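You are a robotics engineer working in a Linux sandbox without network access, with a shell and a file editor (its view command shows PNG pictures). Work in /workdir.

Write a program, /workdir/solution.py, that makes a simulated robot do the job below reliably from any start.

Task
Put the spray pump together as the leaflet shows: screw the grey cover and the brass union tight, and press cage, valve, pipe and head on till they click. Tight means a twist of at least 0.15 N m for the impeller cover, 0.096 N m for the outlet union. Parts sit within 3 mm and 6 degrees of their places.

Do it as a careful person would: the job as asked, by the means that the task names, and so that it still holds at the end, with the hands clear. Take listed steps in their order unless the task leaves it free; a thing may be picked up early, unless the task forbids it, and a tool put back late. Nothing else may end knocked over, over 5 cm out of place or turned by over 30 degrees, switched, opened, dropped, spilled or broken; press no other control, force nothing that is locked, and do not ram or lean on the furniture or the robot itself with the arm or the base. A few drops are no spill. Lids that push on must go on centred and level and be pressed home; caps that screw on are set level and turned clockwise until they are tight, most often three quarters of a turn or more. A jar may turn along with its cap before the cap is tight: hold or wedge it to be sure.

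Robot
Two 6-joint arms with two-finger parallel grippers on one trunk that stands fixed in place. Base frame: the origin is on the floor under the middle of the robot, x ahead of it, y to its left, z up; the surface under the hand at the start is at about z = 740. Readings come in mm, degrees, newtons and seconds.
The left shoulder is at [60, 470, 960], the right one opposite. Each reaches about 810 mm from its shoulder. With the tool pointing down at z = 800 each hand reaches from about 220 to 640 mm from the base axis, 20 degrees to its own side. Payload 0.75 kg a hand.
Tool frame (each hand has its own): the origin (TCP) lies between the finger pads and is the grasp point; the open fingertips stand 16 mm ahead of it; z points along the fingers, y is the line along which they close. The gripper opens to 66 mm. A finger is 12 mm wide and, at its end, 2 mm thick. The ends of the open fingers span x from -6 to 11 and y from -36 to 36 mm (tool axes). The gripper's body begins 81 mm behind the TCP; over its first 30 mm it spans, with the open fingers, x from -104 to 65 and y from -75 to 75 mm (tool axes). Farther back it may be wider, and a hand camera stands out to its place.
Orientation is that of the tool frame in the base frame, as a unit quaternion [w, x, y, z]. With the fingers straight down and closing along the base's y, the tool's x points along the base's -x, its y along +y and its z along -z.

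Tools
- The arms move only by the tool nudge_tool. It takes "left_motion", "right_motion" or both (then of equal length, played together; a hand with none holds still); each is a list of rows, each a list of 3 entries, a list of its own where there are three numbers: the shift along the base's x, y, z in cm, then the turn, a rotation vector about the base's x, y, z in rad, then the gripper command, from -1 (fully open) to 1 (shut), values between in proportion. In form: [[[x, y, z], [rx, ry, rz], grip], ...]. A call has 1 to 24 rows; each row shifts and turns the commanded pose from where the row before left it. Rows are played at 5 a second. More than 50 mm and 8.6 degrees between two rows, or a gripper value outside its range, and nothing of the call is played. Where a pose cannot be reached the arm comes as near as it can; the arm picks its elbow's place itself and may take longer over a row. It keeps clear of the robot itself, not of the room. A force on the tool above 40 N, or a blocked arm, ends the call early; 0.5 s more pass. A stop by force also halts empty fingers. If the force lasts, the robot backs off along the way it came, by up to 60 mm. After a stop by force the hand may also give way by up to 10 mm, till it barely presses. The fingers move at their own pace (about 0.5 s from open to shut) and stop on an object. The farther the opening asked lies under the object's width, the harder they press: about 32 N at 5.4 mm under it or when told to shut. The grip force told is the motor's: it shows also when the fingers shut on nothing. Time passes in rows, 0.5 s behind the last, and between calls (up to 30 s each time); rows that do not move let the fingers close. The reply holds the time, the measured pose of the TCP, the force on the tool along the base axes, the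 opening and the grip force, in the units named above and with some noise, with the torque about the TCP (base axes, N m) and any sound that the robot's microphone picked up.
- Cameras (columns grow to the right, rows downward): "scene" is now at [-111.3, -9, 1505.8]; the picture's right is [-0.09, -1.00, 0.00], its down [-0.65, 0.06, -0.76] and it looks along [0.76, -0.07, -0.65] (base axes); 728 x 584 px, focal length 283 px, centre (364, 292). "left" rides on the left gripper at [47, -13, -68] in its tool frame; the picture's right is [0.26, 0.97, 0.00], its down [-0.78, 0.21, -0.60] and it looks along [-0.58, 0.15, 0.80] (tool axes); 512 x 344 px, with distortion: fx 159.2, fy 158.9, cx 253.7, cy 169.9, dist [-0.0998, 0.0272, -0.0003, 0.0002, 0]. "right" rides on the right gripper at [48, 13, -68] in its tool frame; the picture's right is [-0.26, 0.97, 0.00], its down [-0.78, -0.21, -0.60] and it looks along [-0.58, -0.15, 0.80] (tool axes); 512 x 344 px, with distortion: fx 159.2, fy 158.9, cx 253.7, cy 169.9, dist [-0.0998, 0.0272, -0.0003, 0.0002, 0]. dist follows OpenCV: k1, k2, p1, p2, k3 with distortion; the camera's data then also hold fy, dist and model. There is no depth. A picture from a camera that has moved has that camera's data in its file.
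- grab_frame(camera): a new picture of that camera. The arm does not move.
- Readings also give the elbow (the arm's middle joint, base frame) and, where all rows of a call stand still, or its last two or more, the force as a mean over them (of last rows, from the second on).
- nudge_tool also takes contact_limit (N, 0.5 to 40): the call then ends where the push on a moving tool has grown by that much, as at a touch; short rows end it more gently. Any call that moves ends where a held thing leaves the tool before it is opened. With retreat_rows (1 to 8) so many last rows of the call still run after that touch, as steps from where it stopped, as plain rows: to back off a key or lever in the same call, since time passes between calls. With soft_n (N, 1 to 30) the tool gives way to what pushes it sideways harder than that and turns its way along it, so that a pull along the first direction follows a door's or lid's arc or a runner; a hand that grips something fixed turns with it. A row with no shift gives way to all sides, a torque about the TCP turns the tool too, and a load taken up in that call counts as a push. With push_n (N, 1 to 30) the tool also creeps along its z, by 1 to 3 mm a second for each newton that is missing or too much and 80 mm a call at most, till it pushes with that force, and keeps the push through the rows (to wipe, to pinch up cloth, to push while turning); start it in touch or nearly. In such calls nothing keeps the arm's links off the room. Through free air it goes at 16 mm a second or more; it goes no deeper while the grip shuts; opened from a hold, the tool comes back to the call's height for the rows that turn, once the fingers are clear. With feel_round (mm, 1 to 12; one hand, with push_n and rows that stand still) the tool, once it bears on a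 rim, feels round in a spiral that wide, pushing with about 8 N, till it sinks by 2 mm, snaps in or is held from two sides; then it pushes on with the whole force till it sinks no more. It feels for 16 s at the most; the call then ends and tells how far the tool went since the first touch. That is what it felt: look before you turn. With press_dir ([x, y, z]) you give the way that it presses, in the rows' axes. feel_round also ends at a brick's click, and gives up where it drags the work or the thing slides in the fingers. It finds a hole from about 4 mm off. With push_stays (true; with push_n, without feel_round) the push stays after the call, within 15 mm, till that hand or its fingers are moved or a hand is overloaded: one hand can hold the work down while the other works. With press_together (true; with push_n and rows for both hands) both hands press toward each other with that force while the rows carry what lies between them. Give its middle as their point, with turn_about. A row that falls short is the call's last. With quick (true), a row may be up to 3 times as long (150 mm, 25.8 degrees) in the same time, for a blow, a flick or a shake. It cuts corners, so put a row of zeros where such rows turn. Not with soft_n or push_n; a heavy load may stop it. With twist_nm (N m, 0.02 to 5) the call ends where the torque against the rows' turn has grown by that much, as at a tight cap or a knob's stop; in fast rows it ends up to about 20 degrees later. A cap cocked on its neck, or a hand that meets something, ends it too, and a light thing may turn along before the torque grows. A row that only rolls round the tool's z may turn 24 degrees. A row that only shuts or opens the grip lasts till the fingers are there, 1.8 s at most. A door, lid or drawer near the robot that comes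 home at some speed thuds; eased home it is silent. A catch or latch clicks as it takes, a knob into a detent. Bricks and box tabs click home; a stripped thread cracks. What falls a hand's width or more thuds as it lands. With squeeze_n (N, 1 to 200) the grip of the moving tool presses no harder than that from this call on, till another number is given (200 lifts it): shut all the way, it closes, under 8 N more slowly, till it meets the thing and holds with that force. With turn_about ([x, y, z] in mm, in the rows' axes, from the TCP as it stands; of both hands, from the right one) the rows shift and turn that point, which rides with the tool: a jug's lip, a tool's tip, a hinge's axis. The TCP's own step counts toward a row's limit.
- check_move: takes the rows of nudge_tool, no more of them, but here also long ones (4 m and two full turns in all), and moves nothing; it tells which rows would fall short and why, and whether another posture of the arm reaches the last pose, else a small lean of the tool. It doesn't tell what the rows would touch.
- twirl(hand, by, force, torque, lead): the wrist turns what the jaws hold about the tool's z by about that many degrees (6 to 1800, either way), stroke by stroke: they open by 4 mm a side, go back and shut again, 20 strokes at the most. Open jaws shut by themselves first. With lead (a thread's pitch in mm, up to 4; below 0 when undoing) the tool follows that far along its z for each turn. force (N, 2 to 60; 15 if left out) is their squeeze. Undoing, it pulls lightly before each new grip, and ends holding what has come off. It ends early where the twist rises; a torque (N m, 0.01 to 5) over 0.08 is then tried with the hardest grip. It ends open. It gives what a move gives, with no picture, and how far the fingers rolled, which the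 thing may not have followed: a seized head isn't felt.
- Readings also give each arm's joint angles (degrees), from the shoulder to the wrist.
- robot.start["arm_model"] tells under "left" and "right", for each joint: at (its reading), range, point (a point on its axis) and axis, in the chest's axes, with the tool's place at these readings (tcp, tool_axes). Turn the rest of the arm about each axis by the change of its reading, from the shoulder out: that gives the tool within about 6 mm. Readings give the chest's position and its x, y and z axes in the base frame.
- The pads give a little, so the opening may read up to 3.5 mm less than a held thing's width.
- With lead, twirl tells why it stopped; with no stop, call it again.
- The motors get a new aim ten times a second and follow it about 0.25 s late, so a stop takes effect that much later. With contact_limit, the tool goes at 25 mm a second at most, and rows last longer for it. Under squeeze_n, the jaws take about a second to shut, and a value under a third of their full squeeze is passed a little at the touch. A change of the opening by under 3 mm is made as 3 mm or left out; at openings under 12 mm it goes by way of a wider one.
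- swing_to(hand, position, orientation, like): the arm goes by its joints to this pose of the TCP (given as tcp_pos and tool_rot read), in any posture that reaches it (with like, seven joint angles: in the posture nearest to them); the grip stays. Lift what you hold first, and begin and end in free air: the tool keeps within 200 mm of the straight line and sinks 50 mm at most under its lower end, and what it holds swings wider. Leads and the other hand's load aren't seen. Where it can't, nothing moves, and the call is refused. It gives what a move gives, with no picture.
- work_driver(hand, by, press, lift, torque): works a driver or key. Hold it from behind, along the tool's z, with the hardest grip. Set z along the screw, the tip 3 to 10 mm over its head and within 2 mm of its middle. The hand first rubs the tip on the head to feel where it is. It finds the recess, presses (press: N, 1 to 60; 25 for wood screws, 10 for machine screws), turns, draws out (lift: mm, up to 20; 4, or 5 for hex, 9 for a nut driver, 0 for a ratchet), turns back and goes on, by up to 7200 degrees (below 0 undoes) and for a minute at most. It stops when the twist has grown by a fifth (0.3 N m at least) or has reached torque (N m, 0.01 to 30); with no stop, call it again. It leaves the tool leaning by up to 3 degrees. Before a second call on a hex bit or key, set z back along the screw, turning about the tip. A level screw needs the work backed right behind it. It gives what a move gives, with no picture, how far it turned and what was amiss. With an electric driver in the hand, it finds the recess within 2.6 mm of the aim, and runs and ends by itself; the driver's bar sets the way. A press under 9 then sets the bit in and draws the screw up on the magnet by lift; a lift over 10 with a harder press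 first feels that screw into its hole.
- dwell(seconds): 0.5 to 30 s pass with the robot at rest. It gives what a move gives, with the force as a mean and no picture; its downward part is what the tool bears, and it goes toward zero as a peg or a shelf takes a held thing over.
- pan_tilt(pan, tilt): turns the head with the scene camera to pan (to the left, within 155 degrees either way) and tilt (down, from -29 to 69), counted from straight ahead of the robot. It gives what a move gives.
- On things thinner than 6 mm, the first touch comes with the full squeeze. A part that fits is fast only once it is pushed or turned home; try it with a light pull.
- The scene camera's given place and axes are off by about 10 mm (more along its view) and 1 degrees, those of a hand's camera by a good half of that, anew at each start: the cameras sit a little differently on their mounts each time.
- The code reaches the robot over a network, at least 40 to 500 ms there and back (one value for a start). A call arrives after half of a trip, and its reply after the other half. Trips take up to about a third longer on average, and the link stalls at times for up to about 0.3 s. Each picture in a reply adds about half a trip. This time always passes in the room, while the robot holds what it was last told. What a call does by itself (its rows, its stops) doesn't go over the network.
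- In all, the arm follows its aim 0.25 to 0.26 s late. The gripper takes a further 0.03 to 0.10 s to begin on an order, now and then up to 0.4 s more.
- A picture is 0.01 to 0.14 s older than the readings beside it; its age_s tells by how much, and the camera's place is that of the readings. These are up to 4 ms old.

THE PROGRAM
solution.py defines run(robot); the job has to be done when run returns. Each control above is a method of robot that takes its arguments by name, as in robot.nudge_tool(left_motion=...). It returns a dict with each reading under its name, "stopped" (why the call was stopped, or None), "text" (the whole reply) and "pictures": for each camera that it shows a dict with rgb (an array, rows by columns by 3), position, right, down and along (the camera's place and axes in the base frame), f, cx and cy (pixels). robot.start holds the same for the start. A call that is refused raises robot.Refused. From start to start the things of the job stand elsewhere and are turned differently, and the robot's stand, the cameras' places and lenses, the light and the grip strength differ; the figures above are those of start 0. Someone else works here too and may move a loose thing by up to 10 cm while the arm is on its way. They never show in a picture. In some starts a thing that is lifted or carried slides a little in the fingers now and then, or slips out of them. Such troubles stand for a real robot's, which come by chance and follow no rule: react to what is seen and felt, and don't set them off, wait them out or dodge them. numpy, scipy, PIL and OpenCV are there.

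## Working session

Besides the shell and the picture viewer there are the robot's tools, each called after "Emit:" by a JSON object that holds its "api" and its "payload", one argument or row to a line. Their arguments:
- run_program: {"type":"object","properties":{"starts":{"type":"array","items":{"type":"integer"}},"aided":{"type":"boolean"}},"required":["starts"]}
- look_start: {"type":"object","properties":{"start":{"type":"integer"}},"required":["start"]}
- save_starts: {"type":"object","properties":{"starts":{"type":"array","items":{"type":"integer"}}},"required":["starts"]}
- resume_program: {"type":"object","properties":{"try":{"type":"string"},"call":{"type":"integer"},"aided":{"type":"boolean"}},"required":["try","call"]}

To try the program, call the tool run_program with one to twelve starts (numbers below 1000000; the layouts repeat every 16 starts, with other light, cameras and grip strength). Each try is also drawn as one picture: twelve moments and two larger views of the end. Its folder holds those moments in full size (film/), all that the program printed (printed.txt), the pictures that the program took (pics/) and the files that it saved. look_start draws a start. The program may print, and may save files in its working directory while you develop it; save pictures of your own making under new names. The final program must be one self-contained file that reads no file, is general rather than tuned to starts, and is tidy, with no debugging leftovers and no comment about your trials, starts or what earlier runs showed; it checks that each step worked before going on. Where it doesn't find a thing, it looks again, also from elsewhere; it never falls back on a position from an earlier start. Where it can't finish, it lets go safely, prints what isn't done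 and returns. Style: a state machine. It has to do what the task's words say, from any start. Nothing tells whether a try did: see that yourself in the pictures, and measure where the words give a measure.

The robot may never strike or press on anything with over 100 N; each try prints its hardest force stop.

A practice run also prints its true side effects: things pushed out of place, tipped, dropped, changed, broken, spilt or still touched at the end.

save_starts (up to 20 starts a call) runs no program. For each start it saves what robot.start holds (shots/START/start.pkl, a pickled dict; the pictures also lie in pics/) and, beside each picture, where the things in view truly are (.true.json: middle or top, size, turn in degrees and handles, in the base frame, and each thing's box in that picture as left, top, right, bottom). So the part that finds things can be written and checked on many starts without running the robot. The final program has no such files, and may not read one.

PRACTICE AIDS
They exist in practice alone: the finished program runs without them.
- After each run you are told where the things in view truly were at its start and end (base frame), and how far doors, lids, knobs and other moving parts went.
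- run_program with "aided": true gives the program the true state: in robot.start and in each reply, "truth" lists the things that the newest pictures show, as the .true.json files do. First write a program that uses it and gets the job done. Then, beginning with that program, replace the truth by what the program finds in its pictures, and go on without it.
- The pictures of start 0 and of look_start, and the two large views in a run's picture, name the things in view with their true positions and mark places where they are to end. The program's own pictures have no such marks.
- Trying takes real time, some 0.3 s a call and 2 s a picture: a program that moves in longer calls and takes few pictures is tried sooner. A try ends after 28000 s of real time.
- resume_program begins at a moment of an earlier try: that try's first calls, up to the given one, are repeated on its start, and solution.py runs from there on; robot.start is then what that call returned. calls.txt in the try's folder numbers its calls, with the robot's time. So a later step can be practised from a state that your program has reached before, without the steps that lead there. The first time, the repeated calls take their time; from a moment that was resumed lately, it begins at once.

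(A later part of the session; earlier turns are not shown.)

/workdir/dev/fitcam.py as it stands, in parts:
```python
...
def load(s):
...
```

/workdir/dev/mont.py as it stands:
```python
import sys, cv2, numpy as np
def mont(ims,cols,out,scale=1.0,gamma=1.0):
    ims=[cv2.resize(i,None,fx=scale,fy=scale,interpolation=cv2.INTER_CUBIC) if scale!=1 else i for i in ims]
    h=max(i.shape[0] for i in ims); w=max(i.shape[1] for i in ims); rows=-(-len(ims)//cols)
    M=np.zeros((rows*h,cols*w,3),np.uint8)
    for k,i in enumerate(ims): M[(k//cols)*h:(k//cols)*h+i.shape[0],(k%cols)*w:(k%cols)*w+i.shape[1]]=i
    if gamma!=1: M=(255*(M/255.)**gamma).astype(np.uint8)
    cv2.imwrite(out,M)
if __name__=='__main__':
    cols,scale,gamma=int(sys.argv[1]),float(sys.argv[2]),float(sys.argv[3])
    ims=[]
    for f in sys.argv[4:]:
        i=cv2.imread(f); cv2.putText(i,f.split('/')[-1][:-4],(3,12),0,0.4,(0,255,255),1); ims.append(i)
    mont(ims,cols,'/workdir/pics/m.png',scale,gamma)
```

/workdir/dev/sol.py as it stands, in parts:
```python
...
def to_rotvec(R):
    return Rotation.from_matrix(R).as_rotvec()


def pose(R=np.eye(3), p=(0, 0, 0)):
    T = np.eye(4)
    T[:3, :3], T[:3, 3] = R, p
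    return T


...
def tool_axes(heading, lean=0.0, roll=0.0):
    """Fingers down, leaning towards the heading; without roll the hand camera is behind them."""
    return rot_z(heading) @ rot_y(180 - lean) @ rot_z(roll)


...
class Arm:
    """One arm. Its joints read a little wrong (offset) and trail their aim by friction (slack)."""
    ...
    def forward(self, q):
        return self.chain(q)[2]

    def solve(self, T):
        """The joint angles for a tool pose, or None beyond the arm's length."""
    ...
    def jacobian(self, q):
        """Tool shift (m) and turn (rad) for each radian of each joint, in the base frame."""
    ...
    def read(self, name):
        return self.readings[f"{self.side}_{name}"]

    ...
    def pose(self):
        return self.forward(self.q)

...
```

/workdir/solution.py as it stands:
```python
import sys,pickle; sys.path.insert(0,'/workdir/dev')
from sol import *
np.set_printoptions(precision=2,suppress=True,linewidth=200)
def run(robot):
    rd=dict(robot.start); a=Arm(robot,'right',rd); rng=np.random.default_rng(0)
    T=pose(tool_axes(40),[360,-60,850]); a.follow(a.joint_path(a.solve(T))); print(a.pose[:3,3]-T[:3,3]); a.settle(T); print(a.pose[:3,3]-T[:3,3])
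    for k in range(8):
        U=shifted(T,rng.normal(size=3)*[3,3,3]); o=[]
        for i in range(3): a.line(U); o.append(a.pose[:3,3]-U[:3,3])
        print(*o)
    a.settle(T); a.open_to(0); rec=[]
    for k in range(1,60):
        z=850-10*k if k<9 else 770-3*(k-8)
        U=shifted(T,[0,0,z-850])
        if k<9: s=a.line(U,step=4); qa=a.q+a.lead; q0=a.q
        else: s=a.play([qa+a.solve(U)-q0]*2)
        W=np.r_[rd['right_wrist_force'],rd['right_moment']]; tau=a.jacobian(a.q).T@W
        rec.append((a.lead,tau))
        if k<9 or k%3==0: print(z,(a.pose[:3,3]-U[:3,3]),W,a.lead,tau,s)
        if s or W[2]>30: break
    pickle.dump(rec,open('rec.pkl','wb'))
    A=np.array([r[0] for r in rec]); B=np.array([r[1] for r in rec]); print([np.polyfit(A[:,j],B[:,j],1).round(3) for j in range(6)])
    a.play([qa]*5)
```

View /workdir/start0/pics/000_scene.png

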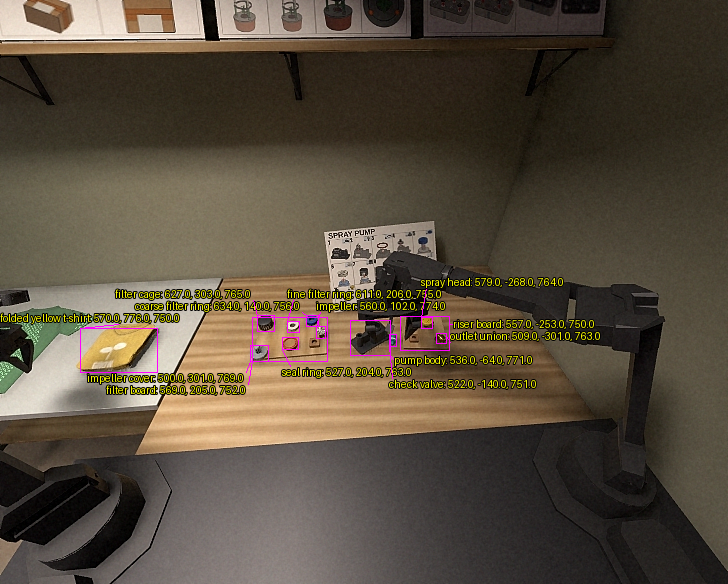

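```bash
cd /workdir && ls pics runs/005_start5 runs/005_start5/pics | head -80; python3 - <<'E'
import pickle
L=pickle.load(open('runs/005_start5/log.pkl','rb'))
for i,e in enumerate(L): print(i,{k:(v if k in('cam','tag') else '') for k,v in e.items()})
E
```

```text
pics:
m.png
z.png

runs/005_start5:
calls.txt
film
film.png
log.pkl
pics
printed.txt
solution.py

runs/005_start5/pics:
000_left.json
000_left.png
000_right.json
000_right.png
000_scene.json
000_scene.png
003_right.json
003_right.png
007_right.json
007_right.png
010_right.json
010_right.png
013_right.json
013_right.png
017_right.json
017_right.png
020_right.json
020_right.png
024_right.json
024_right.png
029_left.json
029_left.png
032_left.json
032_left.png
035_left.json
035_left.png
039_left.json
039_left.png
042_left.json
042_left.png
046_left.json
046_left.png
049_left.json
049_left.png
054_left.json
054_left.png
057_left.json
057_left.png
061_left.json
061_left.png
064_left.json
064_left.png
071_right.json
071_right.png
074_right.json
074_right.png
079_left.json
079_left.png
083_left.json
083_left.png
0 {'cam': 'right', 'tag': 'f0', 'pic': '', 'truth': '', 'read': '', 'cmd': ''}
1 {'cam': 'right', 'tag': 'gap', 'pic': '', 'truth': '', 'read': '', 'cmd': ''}
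2 {'cam': 'right', 'tag': 'gap', 'pic': '', 'truth': '', 'read': '', 'cmd': ''}
3 {'cam': 'right', 'tag': 'gap', 'pic': '', 'truth': '', 'read': '', 'cmd': ''}
4 {'cam': 'right', 'tag': 'gap', 'pic': '', 'truth': '', 'read': '', 'cmd': ''}
5 {'cam': 'right', 'tag': 'gap', 'pic': '', 'truth': '', 'read': '', 'cmd': ''}
6 {'cam': 'right', 'tag': 'gap', 'pic': '', 'truth': '', 'read': '', 'cmd': ''}
7 {'cam': 'left', 'tag': 'gap', 'pic': '', 'truth': '', 'read': '', 'cmd': ''}
8 {'cam': 'left', 'tag': 'gap', 'pic': '', 'truth': '', 'read': '', 'cmd': ''}
9 {'cam': 'left', 'tag': 'gap', 'pic': '', 'truth': '', 'read': '', 'cmd': ''}
10 {'cam': 'left', 'tag': 'gap', 'pic': '', 'truth': '', 'read': '', 'cmd': ''}
11 {'cam': 'left', 'tag': 'gap', 'pic': '', 'truth': '', 'read': '', 'cmd': ''}
12 {'cam': 'left', 'tag': 'gap', 'pic': '', 'truth': '', 'read': '', 'cmd': ''}
13 {'cam': 'left', 'tag': 'gap', 'pic': '', 'truth': '', 'read': '', 'cmd': ''}
14 {'cam': 'left', 'tag': 'other', 'pic': '', 'truth': '', 'read': '', 'cmd': ''}
15 {'cam': 'left', 'tag': 'other', 'pic': '', 'truth': '', 'read': '', 'cmd': ''}
16 {'cam': 'left', 'tag': 'other', 'pic': '', 'truth': '', 'read': '', 'cmd': ''}
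17 {'cam': 'left', 'tag': 'other', 'pic': '', 'truth': '', 'read': '', 'cmd': ''}
18 {'cam': 'right', 'tag': 'leaf', 'pic': '', 'truth': '', 'read': '', 'cmd': ''}
19 {'cam': 'right', 'tag': 'leaf', 'pic': '', 'truth': '', 'read': '', 'cmd': ''}
20 {'cam': 'left', 'tag': 'leaf', 'pic': '', 'truth': '', 'read': '', 'cmd': ''}
21 {'cam': 'left', 'tag': 'leaf', 'pic': '', 'truth': '', 'read': '', 'cmd': ''}
```

```bash
cd /workdir && cat dev/refit.py dev/dims.py dev/crops.py; python3 - <<'E'
import json
for s in (3,4,8):
    t=json.load(open(f'shots/{s}/pics/000_scene.true.json')) if __import__('os').path.exists(f'shots/{s}/pics/000_scene.true.json') else None
    print(s, type(t))
    if t:
        for x in (t if isinstance(t,list) else t.get('things',t)): print('  ',{k:v for k,v in x.items() if k not in('box',)})
E
```

```text
import sys; sys.path.insert(0,'/workdir/dev')
from kin import *
def getall(f='cams3'):
    V=[v for s in (3,4,8) for v in load(s)]; C,D,OO,X=pickle.load(open(f'/workdir/dev/{f}.pkl','rb'))
    for v,c in zip(V,C): v.T,v.H,v.q,v.n=c; v.O=OO[v.s]
    list(prep(V)); return V,D,OO,X
if __name__=='__main__':
    V,D,OO,X=getall(); D['body'].update(nz=63,oz=56,ox=42,dz=48); SOL={n:build(n,d) for n,d in D.items()}; rng=np.random.default_rng(0)
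    for v in V:
        Tp=predict(v,X[v.s,v.h]); best=None
        for k in range(7):
            v.T=v.T if k==0 else Tp@tw(rng.normal(size=6)*[2,2,3,0,0,0]*(k>1))
            P=v.T.copy()
            if k: coarse(v,SOL)
            fitcam(v,SOL,(6,4,3,2,2) if k else (3,2,2),Tp)
            if best is None or v.q>best[2]: best=(v.T,v.H,v.q,v.n)
            if best[2]>.72: break
        v.T,v.H,v.q,v.n=best
    print(np.round([v.q for v in V],1).reshape(6,-1))
    pickle.dump(([(v.T,v.H,v.q,v.n) for v in V],D,OO,X),open('/workdir/dev/cams4.pkl','wb'))
    for v in V[:42]+V[126:168]:
        if v.q>.62 and v.n>120:
            Tt=v.T@inv(v.M@tw(X[v.s,v.h][6:12]*[1,1,1,.01745,.01745,.01745])); q=ik(v.h,Tt[:3,3],Tt[:3,:3])
            if q is not None: print(v.s,v.h,v.e['tag'][:6],v.n,v.qr[J6].round(),(q-v.qr)[J6],v.tau[1:],untw(inv(predict(v,X[v.s,v.h]))@v.T)*[1,1,1,57,57,57])
import sys; sys.path.insert(0,'/workdir/dev')
from refit import *
import copy, os
def mk(n,d,lite=False):
    S=build(n,d,lite)
    for s in S: s.fix=1; s.ring=(lambda s,nn: (lambda n: Solid.ring(s,nn)))(s,36)
    return S
def lying(V,SOL):
    "pose of the union and the valve where they lie"
    for s in (3,4,8):
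        W=[v for v in V if v.s==s and v.q>.55]; L=pickle.load(open(f'/workdir/runs/006_start{s}/log.pkl','rb'))
        for t in L[-1]['truth0']:
            n=NAMES.get(t['name'])
            if n and t['tilt']>0:
                U=[v for v in W if v.e['tag']==t['name']]; best=(-1,)
                for a in range(0,360,6):
                    R=Rz(a)@Ry(t['tilt']); T=T_(R,t['centre']-R[:,2]*t['size'][2]/2); sc=0
                    for v in U:
                        E=visible(v,inv(v.T)@T,SOL[n])
                        if E: o,q=match(v,E,2); sc+=(q*E['w']).sum()/E['w'].sum()
                    if sc>best[0]: best=(sc,T,a)
                print(s,n,best[2],t['yaw'],best[0]/len(U)); W[0].O[n]=best[1]
if __name__=='__main__':
    V,D,OO,X=getall('cams4'); IN=[(s,h) for s in (3,4,8) for h in SH]; K={k:np.zeros(4) for k in IN}; FI=float(sys.argv[1])
    keys=[(n,k) for n in D for k in D[n] if k not in('b0','b1')]
    OB=[(s,n) for s in (3,4,8) for n in D]; OO={s:[v for v in V if v.s==s][0].O for s in (3,4,8)}; O0=copy.deepcopy(OO)
    for rnd,reach in enumerate((3,3,2.5,2.5,2,2,2,2)):
        SOL={n:mk(n,d) for n,d in D.items()}; DS={(n,k):mk(n,{**D[n],k:D[n][k]+.02},True) for n,k in keys}
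        for s in (3,4,8):
            for h in SH:
                W=[v for v in V if v.s==s and v.h==h]; X[s,h],m,n=fitkin(W,X.get((s,h)),.55)
                for v in W:
                    v.Tp=predict(v,X[s,h])
                    pass
                if rnd==7: x=X[s,h]; print(s,h,n,'chi %.2f'%m,'q %.2f'%np.mean([v.q for v in W]),'off',x[:6],'mount',x[6:12],'\n      flex',x[12:18],'play',x[18:])
        ni=len(keys)+6*len(OB); ng=ni+24; Hg=np.zeros((ng,ng)); bg=np.zeros(ng); st=[]
        for v in V:
            Es=allE(v,SOL); Hc=np.zeros((6,6)); bc=np.zeros(6); Hx=np.zeros((6,ng)); qq=ww=1e-9; nn=0
            for n,E in Es.items():
                M=inv(v.T)@v.O[n]; eye=inv(M)[:3,3]; off,q=match(v,E,reach); w=q*E['w']/(1+(off/(.35*reach))**2)**2/.5
                Jc=np.c_[E['g'],np.cross(E['Y'],E['g'])]; go=E['g']@M[:3,:3]; Jg=np.zeros((len(w),ng))
                j=len(keys)+6*OB.index((v.s,n)); Jg[:,j:j+6]=np.c_[go,np.cross(E['P'],go)]
                j=ni+4*IN.index((v.s,v.h)); du=E['uv']-v.c; xy=E['Y'][:,:2]/E['Y'][:,2:]
                Jg[:,j:j+4]=np.c_[(du*E['n']).sum(1)/159,E['n'],(xy*E['n']).sum(1)*(xy**2).sum(1)*159]
                if np.linalg.norm(eye)<260:
                  for j,(m,k) in enumerate(keys):
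                    if m==n:
                        P=np.concatenate([s.edges(eye)[0] for s in DS[m,k]])
                        if len(P)>E['i'].max(): Jg[:,j]=np.clip(((P[E['i']]-E['P'])/.02*go).sum(1),-9,9)
                Hc+=Jc.T@(Jc*w[:,None]); bc+=Jc.T@(w*off); Hx+=Jc.T@(Jg*w[:,None]); Hg+=Jg.T@(Jg*w[:,None]); bg+=Jg.T@(w*off)
                qq+=(q*E['w']*(abs(off)<.8)).sum(); ww+=E['w'].sum(); nn+=len(w)
            v.H=Hc.copy(); v.q=qq/ww; v.n=nn; Pi=np.diag(1/np.array([1.5,1.5,1.5,.008,.008,.008])**2)
            Hc+=Pi; bc+=Pi@untw(inv(v.Tp)@v.T); Hi=np.linalg.inv(Hc); Hg-=Hx.T@Hi@Hx; bg-=Hx.T@Hi@bc; st.append((Hi,Hx,bc))
        pr=np.ones(ng); x0=np.zeros(ng)
        for k,(s,n) in enumerate(OB):
            j=len(keys)+6*k; ly=abs(OO[s][n][2,2])<.9
            pr[j:j+6]=1/np.array([.15,.15,.15,.03,.03,.001] if ly else [.12,.12,.01 if n=='body' else .2,1e-4,1e-4,.003])**2; x0[j:j+6]=untw(inv(OO[s][n])@O0[s][n])
        pr[ni:]=np.tile(1/(FI*np.array([2,2,2,.01]))**2,6); x0[ni:]=-np.concatenate([K[k] for k in IN])
        xg=np.linalg.solve(Hg+np.diag(pr),bg+pr*x0)
        for v,(Hi,Hx,bc) in zip(V,st): v.T=v.T@inv(tw(Hi@(bc-Hx@xg)))
        for j,(n,k) in enumerate(keys): D[n][k]=round(float(D[n][k]+np.clip(xg[j],-1.5,1.5)),2)
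        for k,(s,n) in enumerate(OB): j=len(keys)+6*k; OO[s][n]=OO[s][n]@tw(xg[j:j+6])
        for i,k in enumerate(IN):
            d=xg[ni+4*i:ni+4*i+4]; K[k]+=d
            for v in V:
                if (v.s,v.h)==k: v.f=v.f+d[0]; v.c=v.c+d[1:3]; v.k=v.k+[d[3],0,0,0,0]
        if rnd==7: print({k:(x*[1,1,1,100]).round(2).tolist() for k,x in K.items()}); print({n:[round(OO[s][n][2,3]-O0[s][n][2,3],1) for s in OO] for n in D})
        if rnd==7: print(rnd,np.mean([v.q for v in V]),flush=True)
    for n in D: print(n,D[n])
    pickle.dump(([(v.T,v.H,v.q,v.n) for v in V],D,OO,X),open('/workdir/dev/cams5_%s.pkl'%sys.argv[1],'wb'))
    for s in (3,4,8):
        for h in SH:
            R=np.array([untw(inv(v.Tp)@v.T)*[1,1,1,57.3,57.3,57.3] for v in V if v.s==s and v.h==h and v.q>.6]); print(s,h,len(R),R.std(0))
    SOL={n:build(n,d) for n,d in D.items()}
    mont([draw(V[i],allE(V[i],SOL).values())[:400] for i in (0,7,42,48,49,54,50,93)],2,'/workdir/pics/m.png')
import sys; sys.path.insert(0,'/workdir/dev')
from lib0 import *; from mont import mont; import cv2
def proj(pic,X,C=None,p=None):
    C=np.array([pic['right'],pic['down'],pic['along']]).T if C is None else C; p=pic['position'] if p is None else p
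    Y=(X-p)@C; x,y=Y[...,0]/Y[...,2],Y[...,1]/Y[...,2]; r=x*x+y*y
    k1,k2,p1,p2,_=pic.get('dist',np.zeros(5)); g=1+k1*r+k2*r*r
    return np.stack([pic['f']*(x*g+2*p1*x*y+p2*(r+2*x*x))+pic['cx'],pic.get('fy',pic['f'])*(y*g+p1*(r+2*y*y)+2*p2*x*y)+pic['cy']],-1)
def crop(pic,c,half,n=380,C=None,p=None,grid=True):
    pp=pic['position'] if p is None else p
    d=np.array(c)-pp; D=np.linalg.norm(d); d/=D
    r=np.cross(d,[0,0,1]); r/=np.linalg.norm(r); dn=np.cross(d,r)
    s=np.linspace(-half,half,n); X=c+s[None,:,None]*r+s[:,None,None]*dn
    uv=proj(pic,X,C,p).astype(np.float32)
    im=cv2.remap(pic['rgb'][:,:,::-1].copy(),uv[...,0],uv[...,1],cv2.INTER_CUBIC)
    cv2.putText(im,'el%d D%d'%(math.degrees(math.asin(-d[2])),D),(3,14),0,.5,(0,255,255),1)
    if grid:
        for k in range(-int(half//10),int(half//10)+1):
            u=int((k*10+half)/(2*half)*(n-1)); cv2.line(im,(u,n-8),(u,n),(0,255,0)); cv2.line(im,(0,u),(8,u),(0,255,0))
    return im
if __name__=='__main__':
    ims=[]
    for name,half in eval(sys.argv[1]):
        V=[]
        for s in (3,4,8):
            L=pickle.load(open(f'runs/006_start{s}/log.pkl','rb')); T={t['name']:t for t in L[-1]['truth0']}
            for e in L:
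                if e['tag']==name:
                    c=np.array(T[name]['centre']); d=c-e['pic']['position']; D=np.linalg.norm(d)
                    V.append((math.degrees(math.asin(-d[2]/D)),D,e,c))
        V.sort(key=lambda v:v[0]+v[1]*.3); sel=V[:3]+sorted(V,key=lambda v:-v[0]+v[1]*.3)[:2]
        ims+=[crop(e['pic'],c,half) for _,_,e,c in sel]
    mont(ims,5,'pics/m.png',1,.75)
3 <class 'dict'>
   {'name': 'pump body', 'centre': [593.0, -45.0, 771.0], 'size': [128.0, 72.0, 63.0], 'yaw': 16.0, 'tilt': 0, 'foot_top_z': [740.0, 803.0]}
   {'name': 'impeller', 'centre': [481.0, 110.0, 774.0], 'size': [30.0, 29.0, 50.0], 'yaw': -2.0, 'tilt': 0, 'foot_top_z': [749.0, 799.0]}
   {'name': 'seal ring', 'centre': [517.0, 186.0, 763.0], 'size': [51.0, 50.0, 4.0], 'yaw': -90.0, 'tilt': 0, 'foot_top_z': [761.0, 764.0]}
   {'name': 'coarse filter ring', 'centre': [592.0, 68.0, 756.0], 'size': [42.0, 40.0, 14.0], 'yaw': -97.0, 'tilt': 0, 'foot_top_z': [749.0, 763.0]}
   {'name': 'fine filter ring', 'centre': [579.0, 202.0, 755.0], 'size': [42.0, 40.0, 12.0], 'yaw': 101.0, 'tilt': 0, 'foot_top_z': [749.0, 761.0]}
   {'name': 'impeller cover', 'centre': [517.0, 269.0, 769.0], 'size': [52.0, 52.0, 40.0], 'yaw': -90.0, 'tilt': 0, 'foot_top_z': [749.0, 789.0]}
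   {'name': 'filter cage', 'centre': [596.0, 285.0, 765.0], 'size': [50.0, 50.0, 32.0], 'yaw': -59.0, 'tilt': 0, 'foot_top_z': [749.0, 780.0]}
   {'name': 'outlet union', 'centre': [547.0, -190.0, 762.0], 'size': [26.0, 25.0, 34.0], 'yaw': 162.0, 'tilt': 90, 'foot_top_z': [749.0, 774.0]}
   {'name': 'check valve', 'centre': [498.0, -337.0, 753.0], 'size': [22.0, 21.0, 40.0], 'yaw': 158.0, 'tilt': 83, 'foot_top_z': [739.0, 766.0]}
   {'name': 'riser pipe', 'centre': [597.0, -211.0, 783.0], 'size': [17.0, 17.0, 68.0], 'yaw': -90.0, 'tilt': 0, 'foot_top_z': [749.0, 817.0]}
   {'name': 'spray head', 'centre': [557.0, -314.0, 764.0], 'size': [38.0, 37.0, 30.0], 'yaw': 59.0, 'tilt': 0, 'foot_top_z': [749.0, 779.0]}
   {'name': 'folded yellow t-shirt', 'centre': [570.0, 776.0, 750.0], 'size': [180.0, 199.0, 20.0], 'yaw': -91.0, 'tilt': 0, 'foot_top_z': [737.0, 762.0]}
   {'name': 'riser board', 'centre': [559.0, -249.0, 750.0], 'size': [150.0, 150.0, 20.0], 'yaw': -90.0, 'tilt': 0, 'foot_top_z': [740.0, 760.0]}
4 <class 'dict'>
   {'name': 'pump body', 'centre': [550.0, -69.0, 771.0], 'size': [128.0, 72.0, 63.0], 'yaw': 30.0, 'tilt': 0, 'foot_top_z': [740.0, 803.0]}
   {'name': 'impeller', 'centre': [507.0, 121.0, 774.0], 'size': [30.0, 29.0, 50.0], 'yaw': -96.0, 'tilt': 0, 'foot_top_z': [749.0, 799.0]}
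   {'name': 'seal ring', 'centre': [515.0, 201.0, 763.0], 'size': [51.0, 50.0, 4.0], 'yaw': -96.0, 'tilt': 0, 'foot_top_z': [761.0, 764.0]}
   {'name': 'coarse filter ring', 'centre': [590.0, 112.0, 756.0], 'size': [42.0, 40.0, 14.0], 'yaw': -96.0, 'tilt': 0, 'foot_top_z': [749.0, 763.0]}
   {'name': 'fine filter ring', 'centre': [582.0, 199.0, 755.0], 'size': [42.0, 40.0, 12.0], 'yaw': -105.0, 'tilt': 0, 'foot_top_z': [749.0, 761.0]}
   {'name': 'impeller cover', 'centre': [531.0, 312.0, 769.0], 'size': [52.0, 52.0, 40.0], 'yaw': 16.0, 'tilt': 0, 'foot_top_z': [749.0, 789.0]}
   {'name': 'filter cage', 'centre': [642.0, 265.0, 765.0], 'size': [50.0, 50.0, 32.0], 'yaw': 49.0, 'tilt': 0, 'foot_top_z': [749.0, 780.0]}
   {'name': 'outlet union', 'centre': [549.0, -229.0, 762.0], 'size': [26.0, 25.0, 34.0], 'yaw': 88.0, 'tilt': 90, 'foot_top_z': [749.0, 774.0]}
   {'name': 'check valve', 'centre': [412.0, -280.0, 751.0], 'size': [22.0, 21.0, 40.0], 'yaw': -8.0, 'tilt': 90, 'foot_top_z': [736.0, 765.0]}
   {'name': 'riser pipe', 'centre': [590.0, -194.0, 783.0], 'size': [17.0, 17.0, 68.0], 'yaw': -89.0, 'tilt': 0, 'foot_top_z': [749.0, 817.0]}
   {'name': 'spray head', 'centre': [622.0, -296.0, 764.0], 'size': [38.0, 37.0, 30.0], 'yaw': -9.0, 'tilt': 0, 'foot_top_z': [749.0, 779.0]}
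   {'name': 'filter board', 'centre': [557.0, 196.0, 752.0], 'size': [240.0, 170.0, 24.0], 'yaw': -96.0, 'tilt': 0, 'foot_top_z': [740.0, 763.0]}
   {'name': 'riser board', 'centre': [552.0, -232.0, 750.0], 'size': [150.0, 150.0, 20.0], 'yaw': -89.0, 'tilt': 0, 'foot_top_z': [740.0, 760.0]}
8 <class 'dict'>
   {'name': 'pump body', 'centre': [594.0, -25.0, 771.0], 'size': [128.0, 72.0, 63.0], 'yaw': -9.0, 'tilt': 0, 'foot_top_z': [740.0, 803.0]}
   {'name': 'impeller', 'centre': [486.0, 113.0, 774.0], 'size': [30.0, 29.0, 50.0], 'yaw': 138.0, 'tilt': 0, 'foot_top_z': [749.0, 799.0]}
   {'name': 'seal ring', 'centre': [515.0, 197.0, 763.0], 'size': [51.0, 50.0, 4.0], 'yaw': -87.0, 'tilt': 0, 'foot_top_z': [761.0, 764.0]}
   {'name': 'coarse filter ring', 'centre': [639.0, 135.0, 756.0], 'size': [42.0, 40.0, 14.0], 'yaw': 51.0, 'tilt': 0, 'foot_top_z': [749.0, 763.0]}
   {'name': 'fine filter ring', 'centre': [629.0, 207.0, 755.0], 'size': [42.0, 40.0, 12.0], 'yaw': -86.0, 'tilt': 0, 'foot_top_z': [749.0, 761.0]}
   {'name': 'impeller cover', 'centre': [528.0, 302.0, 769.0], 'size': [52.0, 52.0, 40.0], 'yaw': 89.0, 'tilt': 0, 'foot_top_z': [749.0, 789.0]}
   {'name': 'filter cage', 'centre': [630.0, 295.0, 765.0], 'size': [50.0, 50.0, 32.0], 'yaw': -161.0, 'tilt': 0, 'foot_top_z': [749.0, 780.0]}
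   {'name': 'outlet union', 'centre': [498.0, -261.0, 762.0], 'size': [26.0, 25.0, 34.0], 'yaw': 96.0, 'tilt': 90, 'foot_top_z': [749.0, 774.0]}
   {'name': 'check valve', 'centre': [536.0, -143.0, 751.0], 'size': [22.0, 21.0, 40.0], 'yaw': -105.0, 'tilt': 90, 'foot_top_z': [737.0, 765.0]}
   {'name': 'riser pipe', 'centre': [597.0, -211.0, 783.0], 'size': [17.0, 17.0, 68.0], 'yaw': -90.0, 'tilt': 0, 'foot_top_z': [749.0, 817.0]}
   {'name': 'spray head', 'centre': [567.0, -306.0, 764.0], 'size': [38.0, 37.0, 30.0], 'yaw': -61.0, 'tilt': 0, 'foot_top_z': [749.0, 779.0]}
   {'name': 'riser board', 'centre': [559.0, -249.0, 750.0], 'size': [150.0, 150.0, 20.0], 'yaw': -90.0, 'tilt': 0, 'foot_top_z': [740.0, 760.0]}
   {'name': 'filter board', 'centre': [557.0, 199.0, 752.0], 'size': [240.0, 170.0, 24.0], 'yaw': -87.0, 'tilt': 0, 'foot_top_z': [740.0, 763.0]}
```

```bash
cd /workdir && python3 - <<'E'
import pickle,cv2,sys,numpy as np
sys.path.insert(0,'dev')
from mont import mont
L=pickle.load(open('runs/005_start5/log.pkl','rb'))
ims=[L[i]['pic']['rgb'][:,:,::-1].copy() for i in (18,19,20,21)]
mont(ims,2,'pics/m.png',1.9,.8)
E
python3 dev/crops.py "[('pump body',75),('outlet union',28),('check valve',30),('spray head',30)]" && cp pics/m.png pics/z.png; python3 - <<'E'
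import pickle,cv2,sys,numpy as np
sys.path.insert(0,'/workdir/dev')
from mont import mont
L=pickle.load(open('/workdir/runs/005_start5/log.pkl','rb'))
ims=[L[i]['pic']['rgb'][:,:,::-1].copy() for i in (18,19,20,21)]
mont(ims,2,'/workdir/pics/m.png',1.9,.8)
E
```

```text
(no output)
```

View /workdir/pics/m.png

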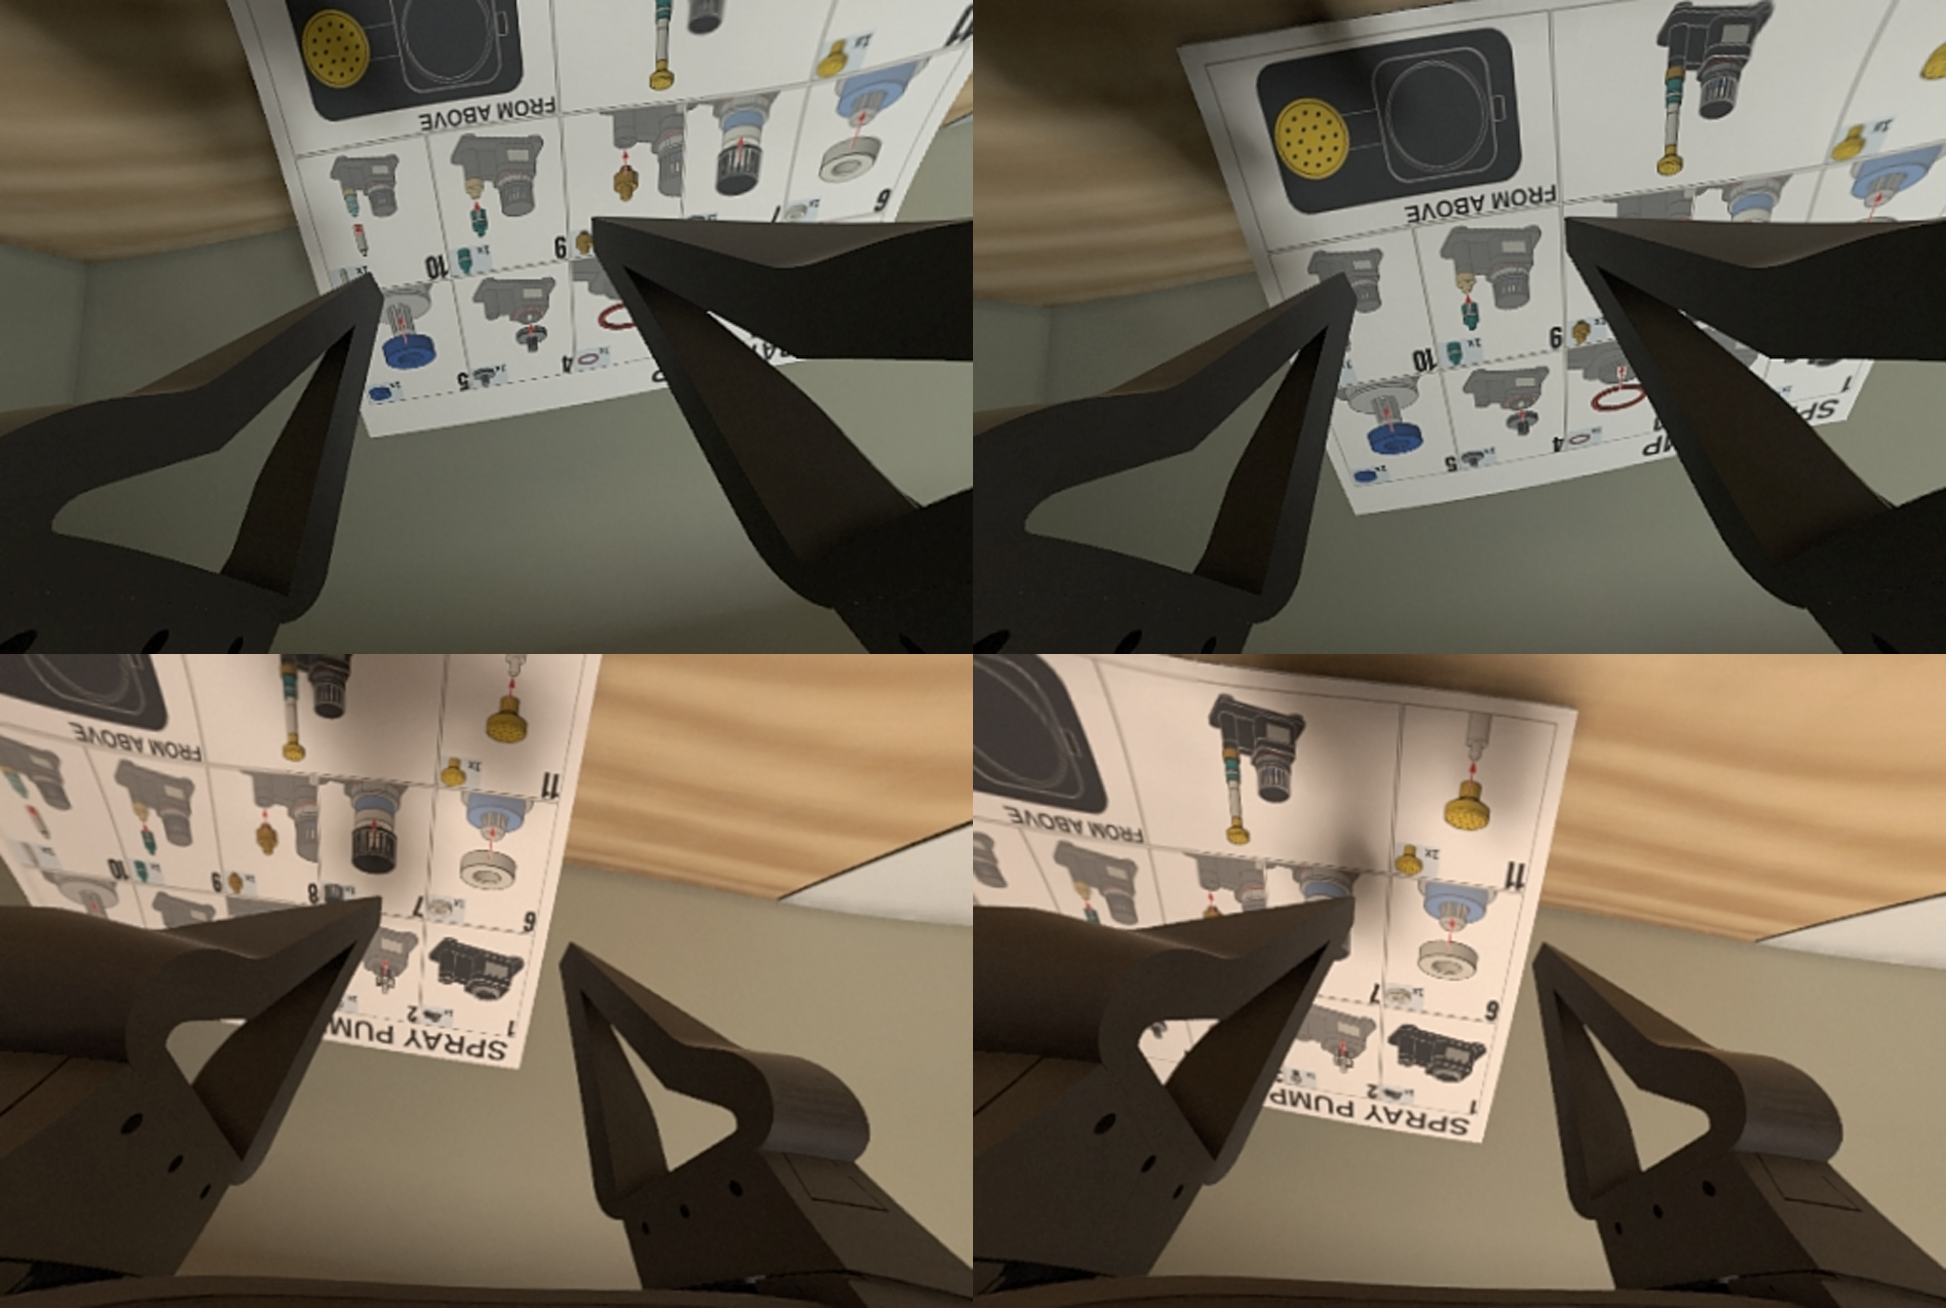

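View /workdir/pics/z.png

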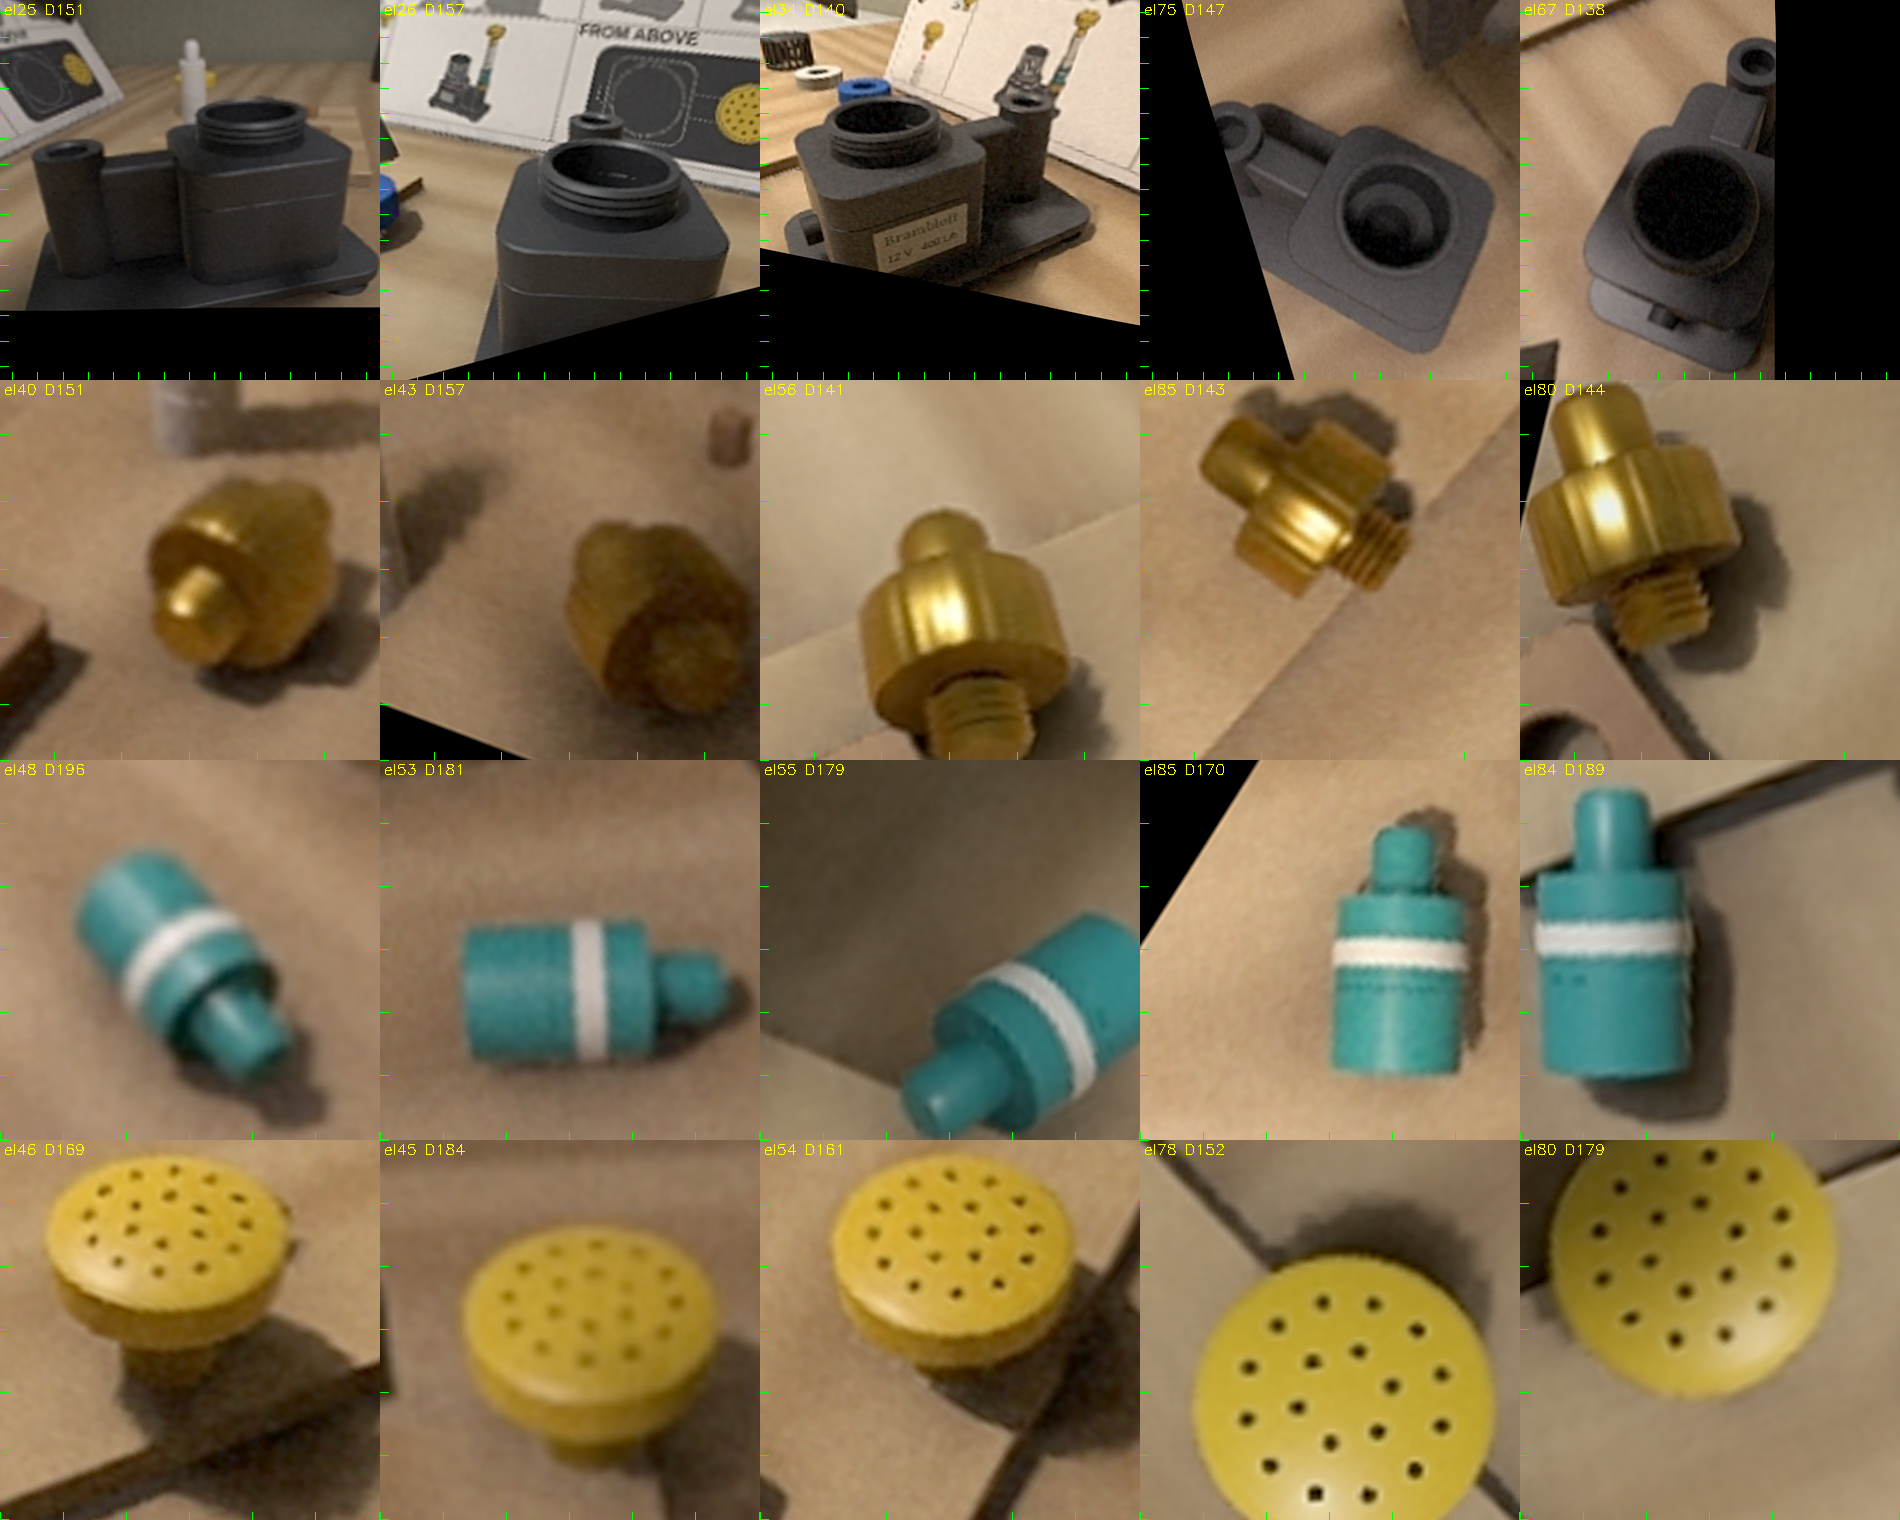

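```bash
cd /workdir && ls runs/007_start3 runs/008_start3; cat runs/007_start3/solution.py; cat dev/plot.py; cat runs/008_start3/printed.txt | head -14; python3 -c "import matplotlib" ; python3 -c "import numba"; which gcc g++ cc
```

```text
runs/007_start3:
calls.txt
film
film.png
pics
printed.txt
rec.pkl
solution.py

runs/008_start3:
calls.txt
film
film.png
pics
printed.txt
rec.pkl
solution.py
import sys; sys.path.insert(0,'/workdir/dev')
from lib0 import *
def run(robot):
    b=Bot(robot); h='right'; rec=[]
    def note(tag):
        r=b.last; rec.append((tag,r['time'],ik(h,*b.cmd[h]),ik(h,*b.pose(h)),b.cmd[h][0],b.pose(h)[0],r[h+'_wrist_force'],r[h+'_moment']))
    note('s')
    jgo(b,h,[360,-80,850],tool(30,0)); note('a'); 
    for k in range(4): still(b,1); note('a')
    for ax in (0,2):
        for k,sg in enumerate([1]*8+[-1]*16+[1]*8):
            b.go(h,b.cmd[h][0]+np.eye(3)[ax]*2*sg,b.cmd[h][1]); note('xyz'[ax])
    q=ik(h,*b.cmd[h])
    for k,sg in enumerate([1]*8+[-1]*16+[1]*8):
        q=q+np.array([1,1,0,1,1,1,1])*.3*sg; b.go(h,*fk(h,q)); note('j')
    for k in range(4): still(b,2); note('a')
    pickle.dump(rec,open('rec.pkl','wb'))
import numpy as np, cv2
def plot(series,out,cols=3,w=520,h=260):
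    ims=[]
    for title,curves in series:
        im=np.full((h,w,3),255,np.uint8); lo=min(np.min(c) for c in curves); hi=max(np.max(c) for c in curves)+1e-9
        for c,col in zip(curves,[(0,0,255),(255,0,0),(0,150,0),(0,0,0),(200,0,200),(0,160,200)]):
            P=np.c_[np.linspace(5,w-5,len(c)),h-10-(np.array(c)-lo)/(hi-lo)*(h-35)].astype(np.int32); cv2.polylines(im,[P],False,col,1,cv2.LINE_AA)
        if lo<0<hi: y=int(h-10+lo/(hi-lo)*(h-35)); cv2.line(im,(0,y),(w,y),(180,180,180))
        cv2.putText(im,'%s  [%.2f .. %.2f]'%(title,lo,hi),(5,15),0,.5,(0,0,0)); cv2.rectangle(im,(0,0),(w-1,h-1),(0,0,0)); ims.append(im)
    from mont import mont; mont(ims,cols,out)
[-2.4 -3.5 -5.2]
[-0.9  1.7  2.6]
[-0.08 -1.9  -0.22] [0.92 0.8  0.98] [-0.08  1.2   1.28]
[-0.31 -2.29 -1.78] [1.59 4.31 4.62] [-1.11 -1.69 -2.08]
[ 1.09 -0.34  0.11] [0.99 0.06 0.01] [-2.21 -0.74 -0.59]
[1.1  2.27 1.28] [ 0.6  -0.63  0.28] [-0.1  -0.83  0.78]
[ 0.68 -0.24 -1.56] [-1.22 -0.64 -1.16] [2.78 1.26 1.54]
[ 0.2   0.93 -1.75] [-2.5  -1.27 -0.55] [0.4  0.73 0.45]
[ 0.07 -0.63 -0.11] [-0.63  0.87 -0.71] [-0.13 -0.93 -0.11]
[-1.1  -3.3  -2.05] [-0.6   3.3   0.85] [ 0.6  -2.4  -0.85]
840 [-2.6 -1.4  0.3] [ 0.2   1.6   1.5  -0.05  0.01 -0.06] [ 0.29  0.8   0.6   0.2  -0.2  -0.26] [ 0.33 -0.88 -0.82  0.15 -0.23  0.06] None
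830 [3.  0.8 0.9] [-2.6  -4.1   0.8  -0.01  0.06 -0.06] [-0.35  0.8  -0.6  -0.2  -0.2  -0.2 ] [-0.23  0.26  1.39  0.    1.01  0.06] None
820 [-2.1 -1.6 -0.8] [ 1.4   2.5   1.1  -0.06  0.01  0.09] [ 0.35  0.8   0.6  -0.02 -0.2   0.2 ] [ 0.26 -0.9  -1.19 -0.   -0.51 -0.09] None
810 [2.  0.7 0.5] [-2.7  -5.3   1.   -0.03  0.02  0.02] [-0.35  0.8  -0.6   0.26 -0.2   0.02] [-0.47  0.4   1.74 -0.18  1.21 -0.02] NoneTraceback (most recent call last):
  File "<string>", line 1, in <module>
    import matplotlib
ModuleNotFoundError: No module named 'matplotlib'
Traceback (most recent call last):
  File "<string>", line 1, in <module>
    import numba
ModuleNotFoundError: No module named 'numba'
which: no gcc in (/usr/local/sbin:/usr/local/bin:/usr/sbin:/usr/bin:/sbin:/bin)
which: no g++ in (/usr/local/sbin:/usr/local/bin:/usr/sbin:/usr/bin:/sbin:/bin)
which: no cc in (/usr/local/sbin:/usr/local/bin:/usr/sbin:/usr/bin:/sbin:/bin)
```

```bash
cd /workdir && cat > solution.py <<'E'
import sys,pickle; sys.path.insert(0,'/workdir/dev')
from sol import *
def run(robot):
    rd=dict(robot.start); A=[Arm(robot,s,rd) for s in ('right','left')]; rng=np.random.default_rng(0)
    cmd=[a.q for a in A]; rec=[]
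    def send(paths,tag):
        for f in range(0,len(paths[0]),24):
            kw={}
            for i,a in enumerate(A):
                P=[a.forward(q) for q in [cmd[i],*paths[i][f:f+24]]]; cmd[i]=paths[i][f:f+24][-1]
                kw[a.side+'_motion']=[[((v[:3,3]-u[:3,3])/10).tolist(),to_rotvec(v[:3,:3]@u[:3,:3].T).tolist(),-1] for u,v in zip(P,P[1:])]
            rd.update(robot.nudge_tool(**kw))
        rec.append((tag,rd['time'],[c.copy() for c in cmd],[a.q for a in A],[a.jacobian(a.q).T@np.r_[rd.get(a.side+'_mean force',a.read('wrist_force')),a.read('moment')] for a in A]))
    def go(Ts):
        send([[cmd[i]+(a.solve(T)-cmd[i])*t for t in np.arange(1,25)/24] for i,(a,T) in enumerate(zip(A,Ts))],'go')
    for Ts in ([pose(tool_axes(50),[370,-100,830]),pose(tool_axes(-30),[480,200,830])],[pose(tool_axes(20,35),[560,-250,830]),pose(tool_axes(-55),[370,50,880])]):
        go(Ts)
        for sg in [1]*8+[-1]*16+[1]*16+[-1]*8: send([[c+sg*.2] for c in cmd],'tri')
        for k in range(3): send([[c]*5 for c in cmd],'rest')
        base=[c.copy() for c in cmd]
        for k in range(25):
            d=rng.normal(size=6)*.8; send([[b+d] for b in base],'rnd')
            send([[c] for c in cmd],'rnd2')
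    pickle.dump(rec,open('rec.pkl','wb'))
E
```

```text
(no output)
```

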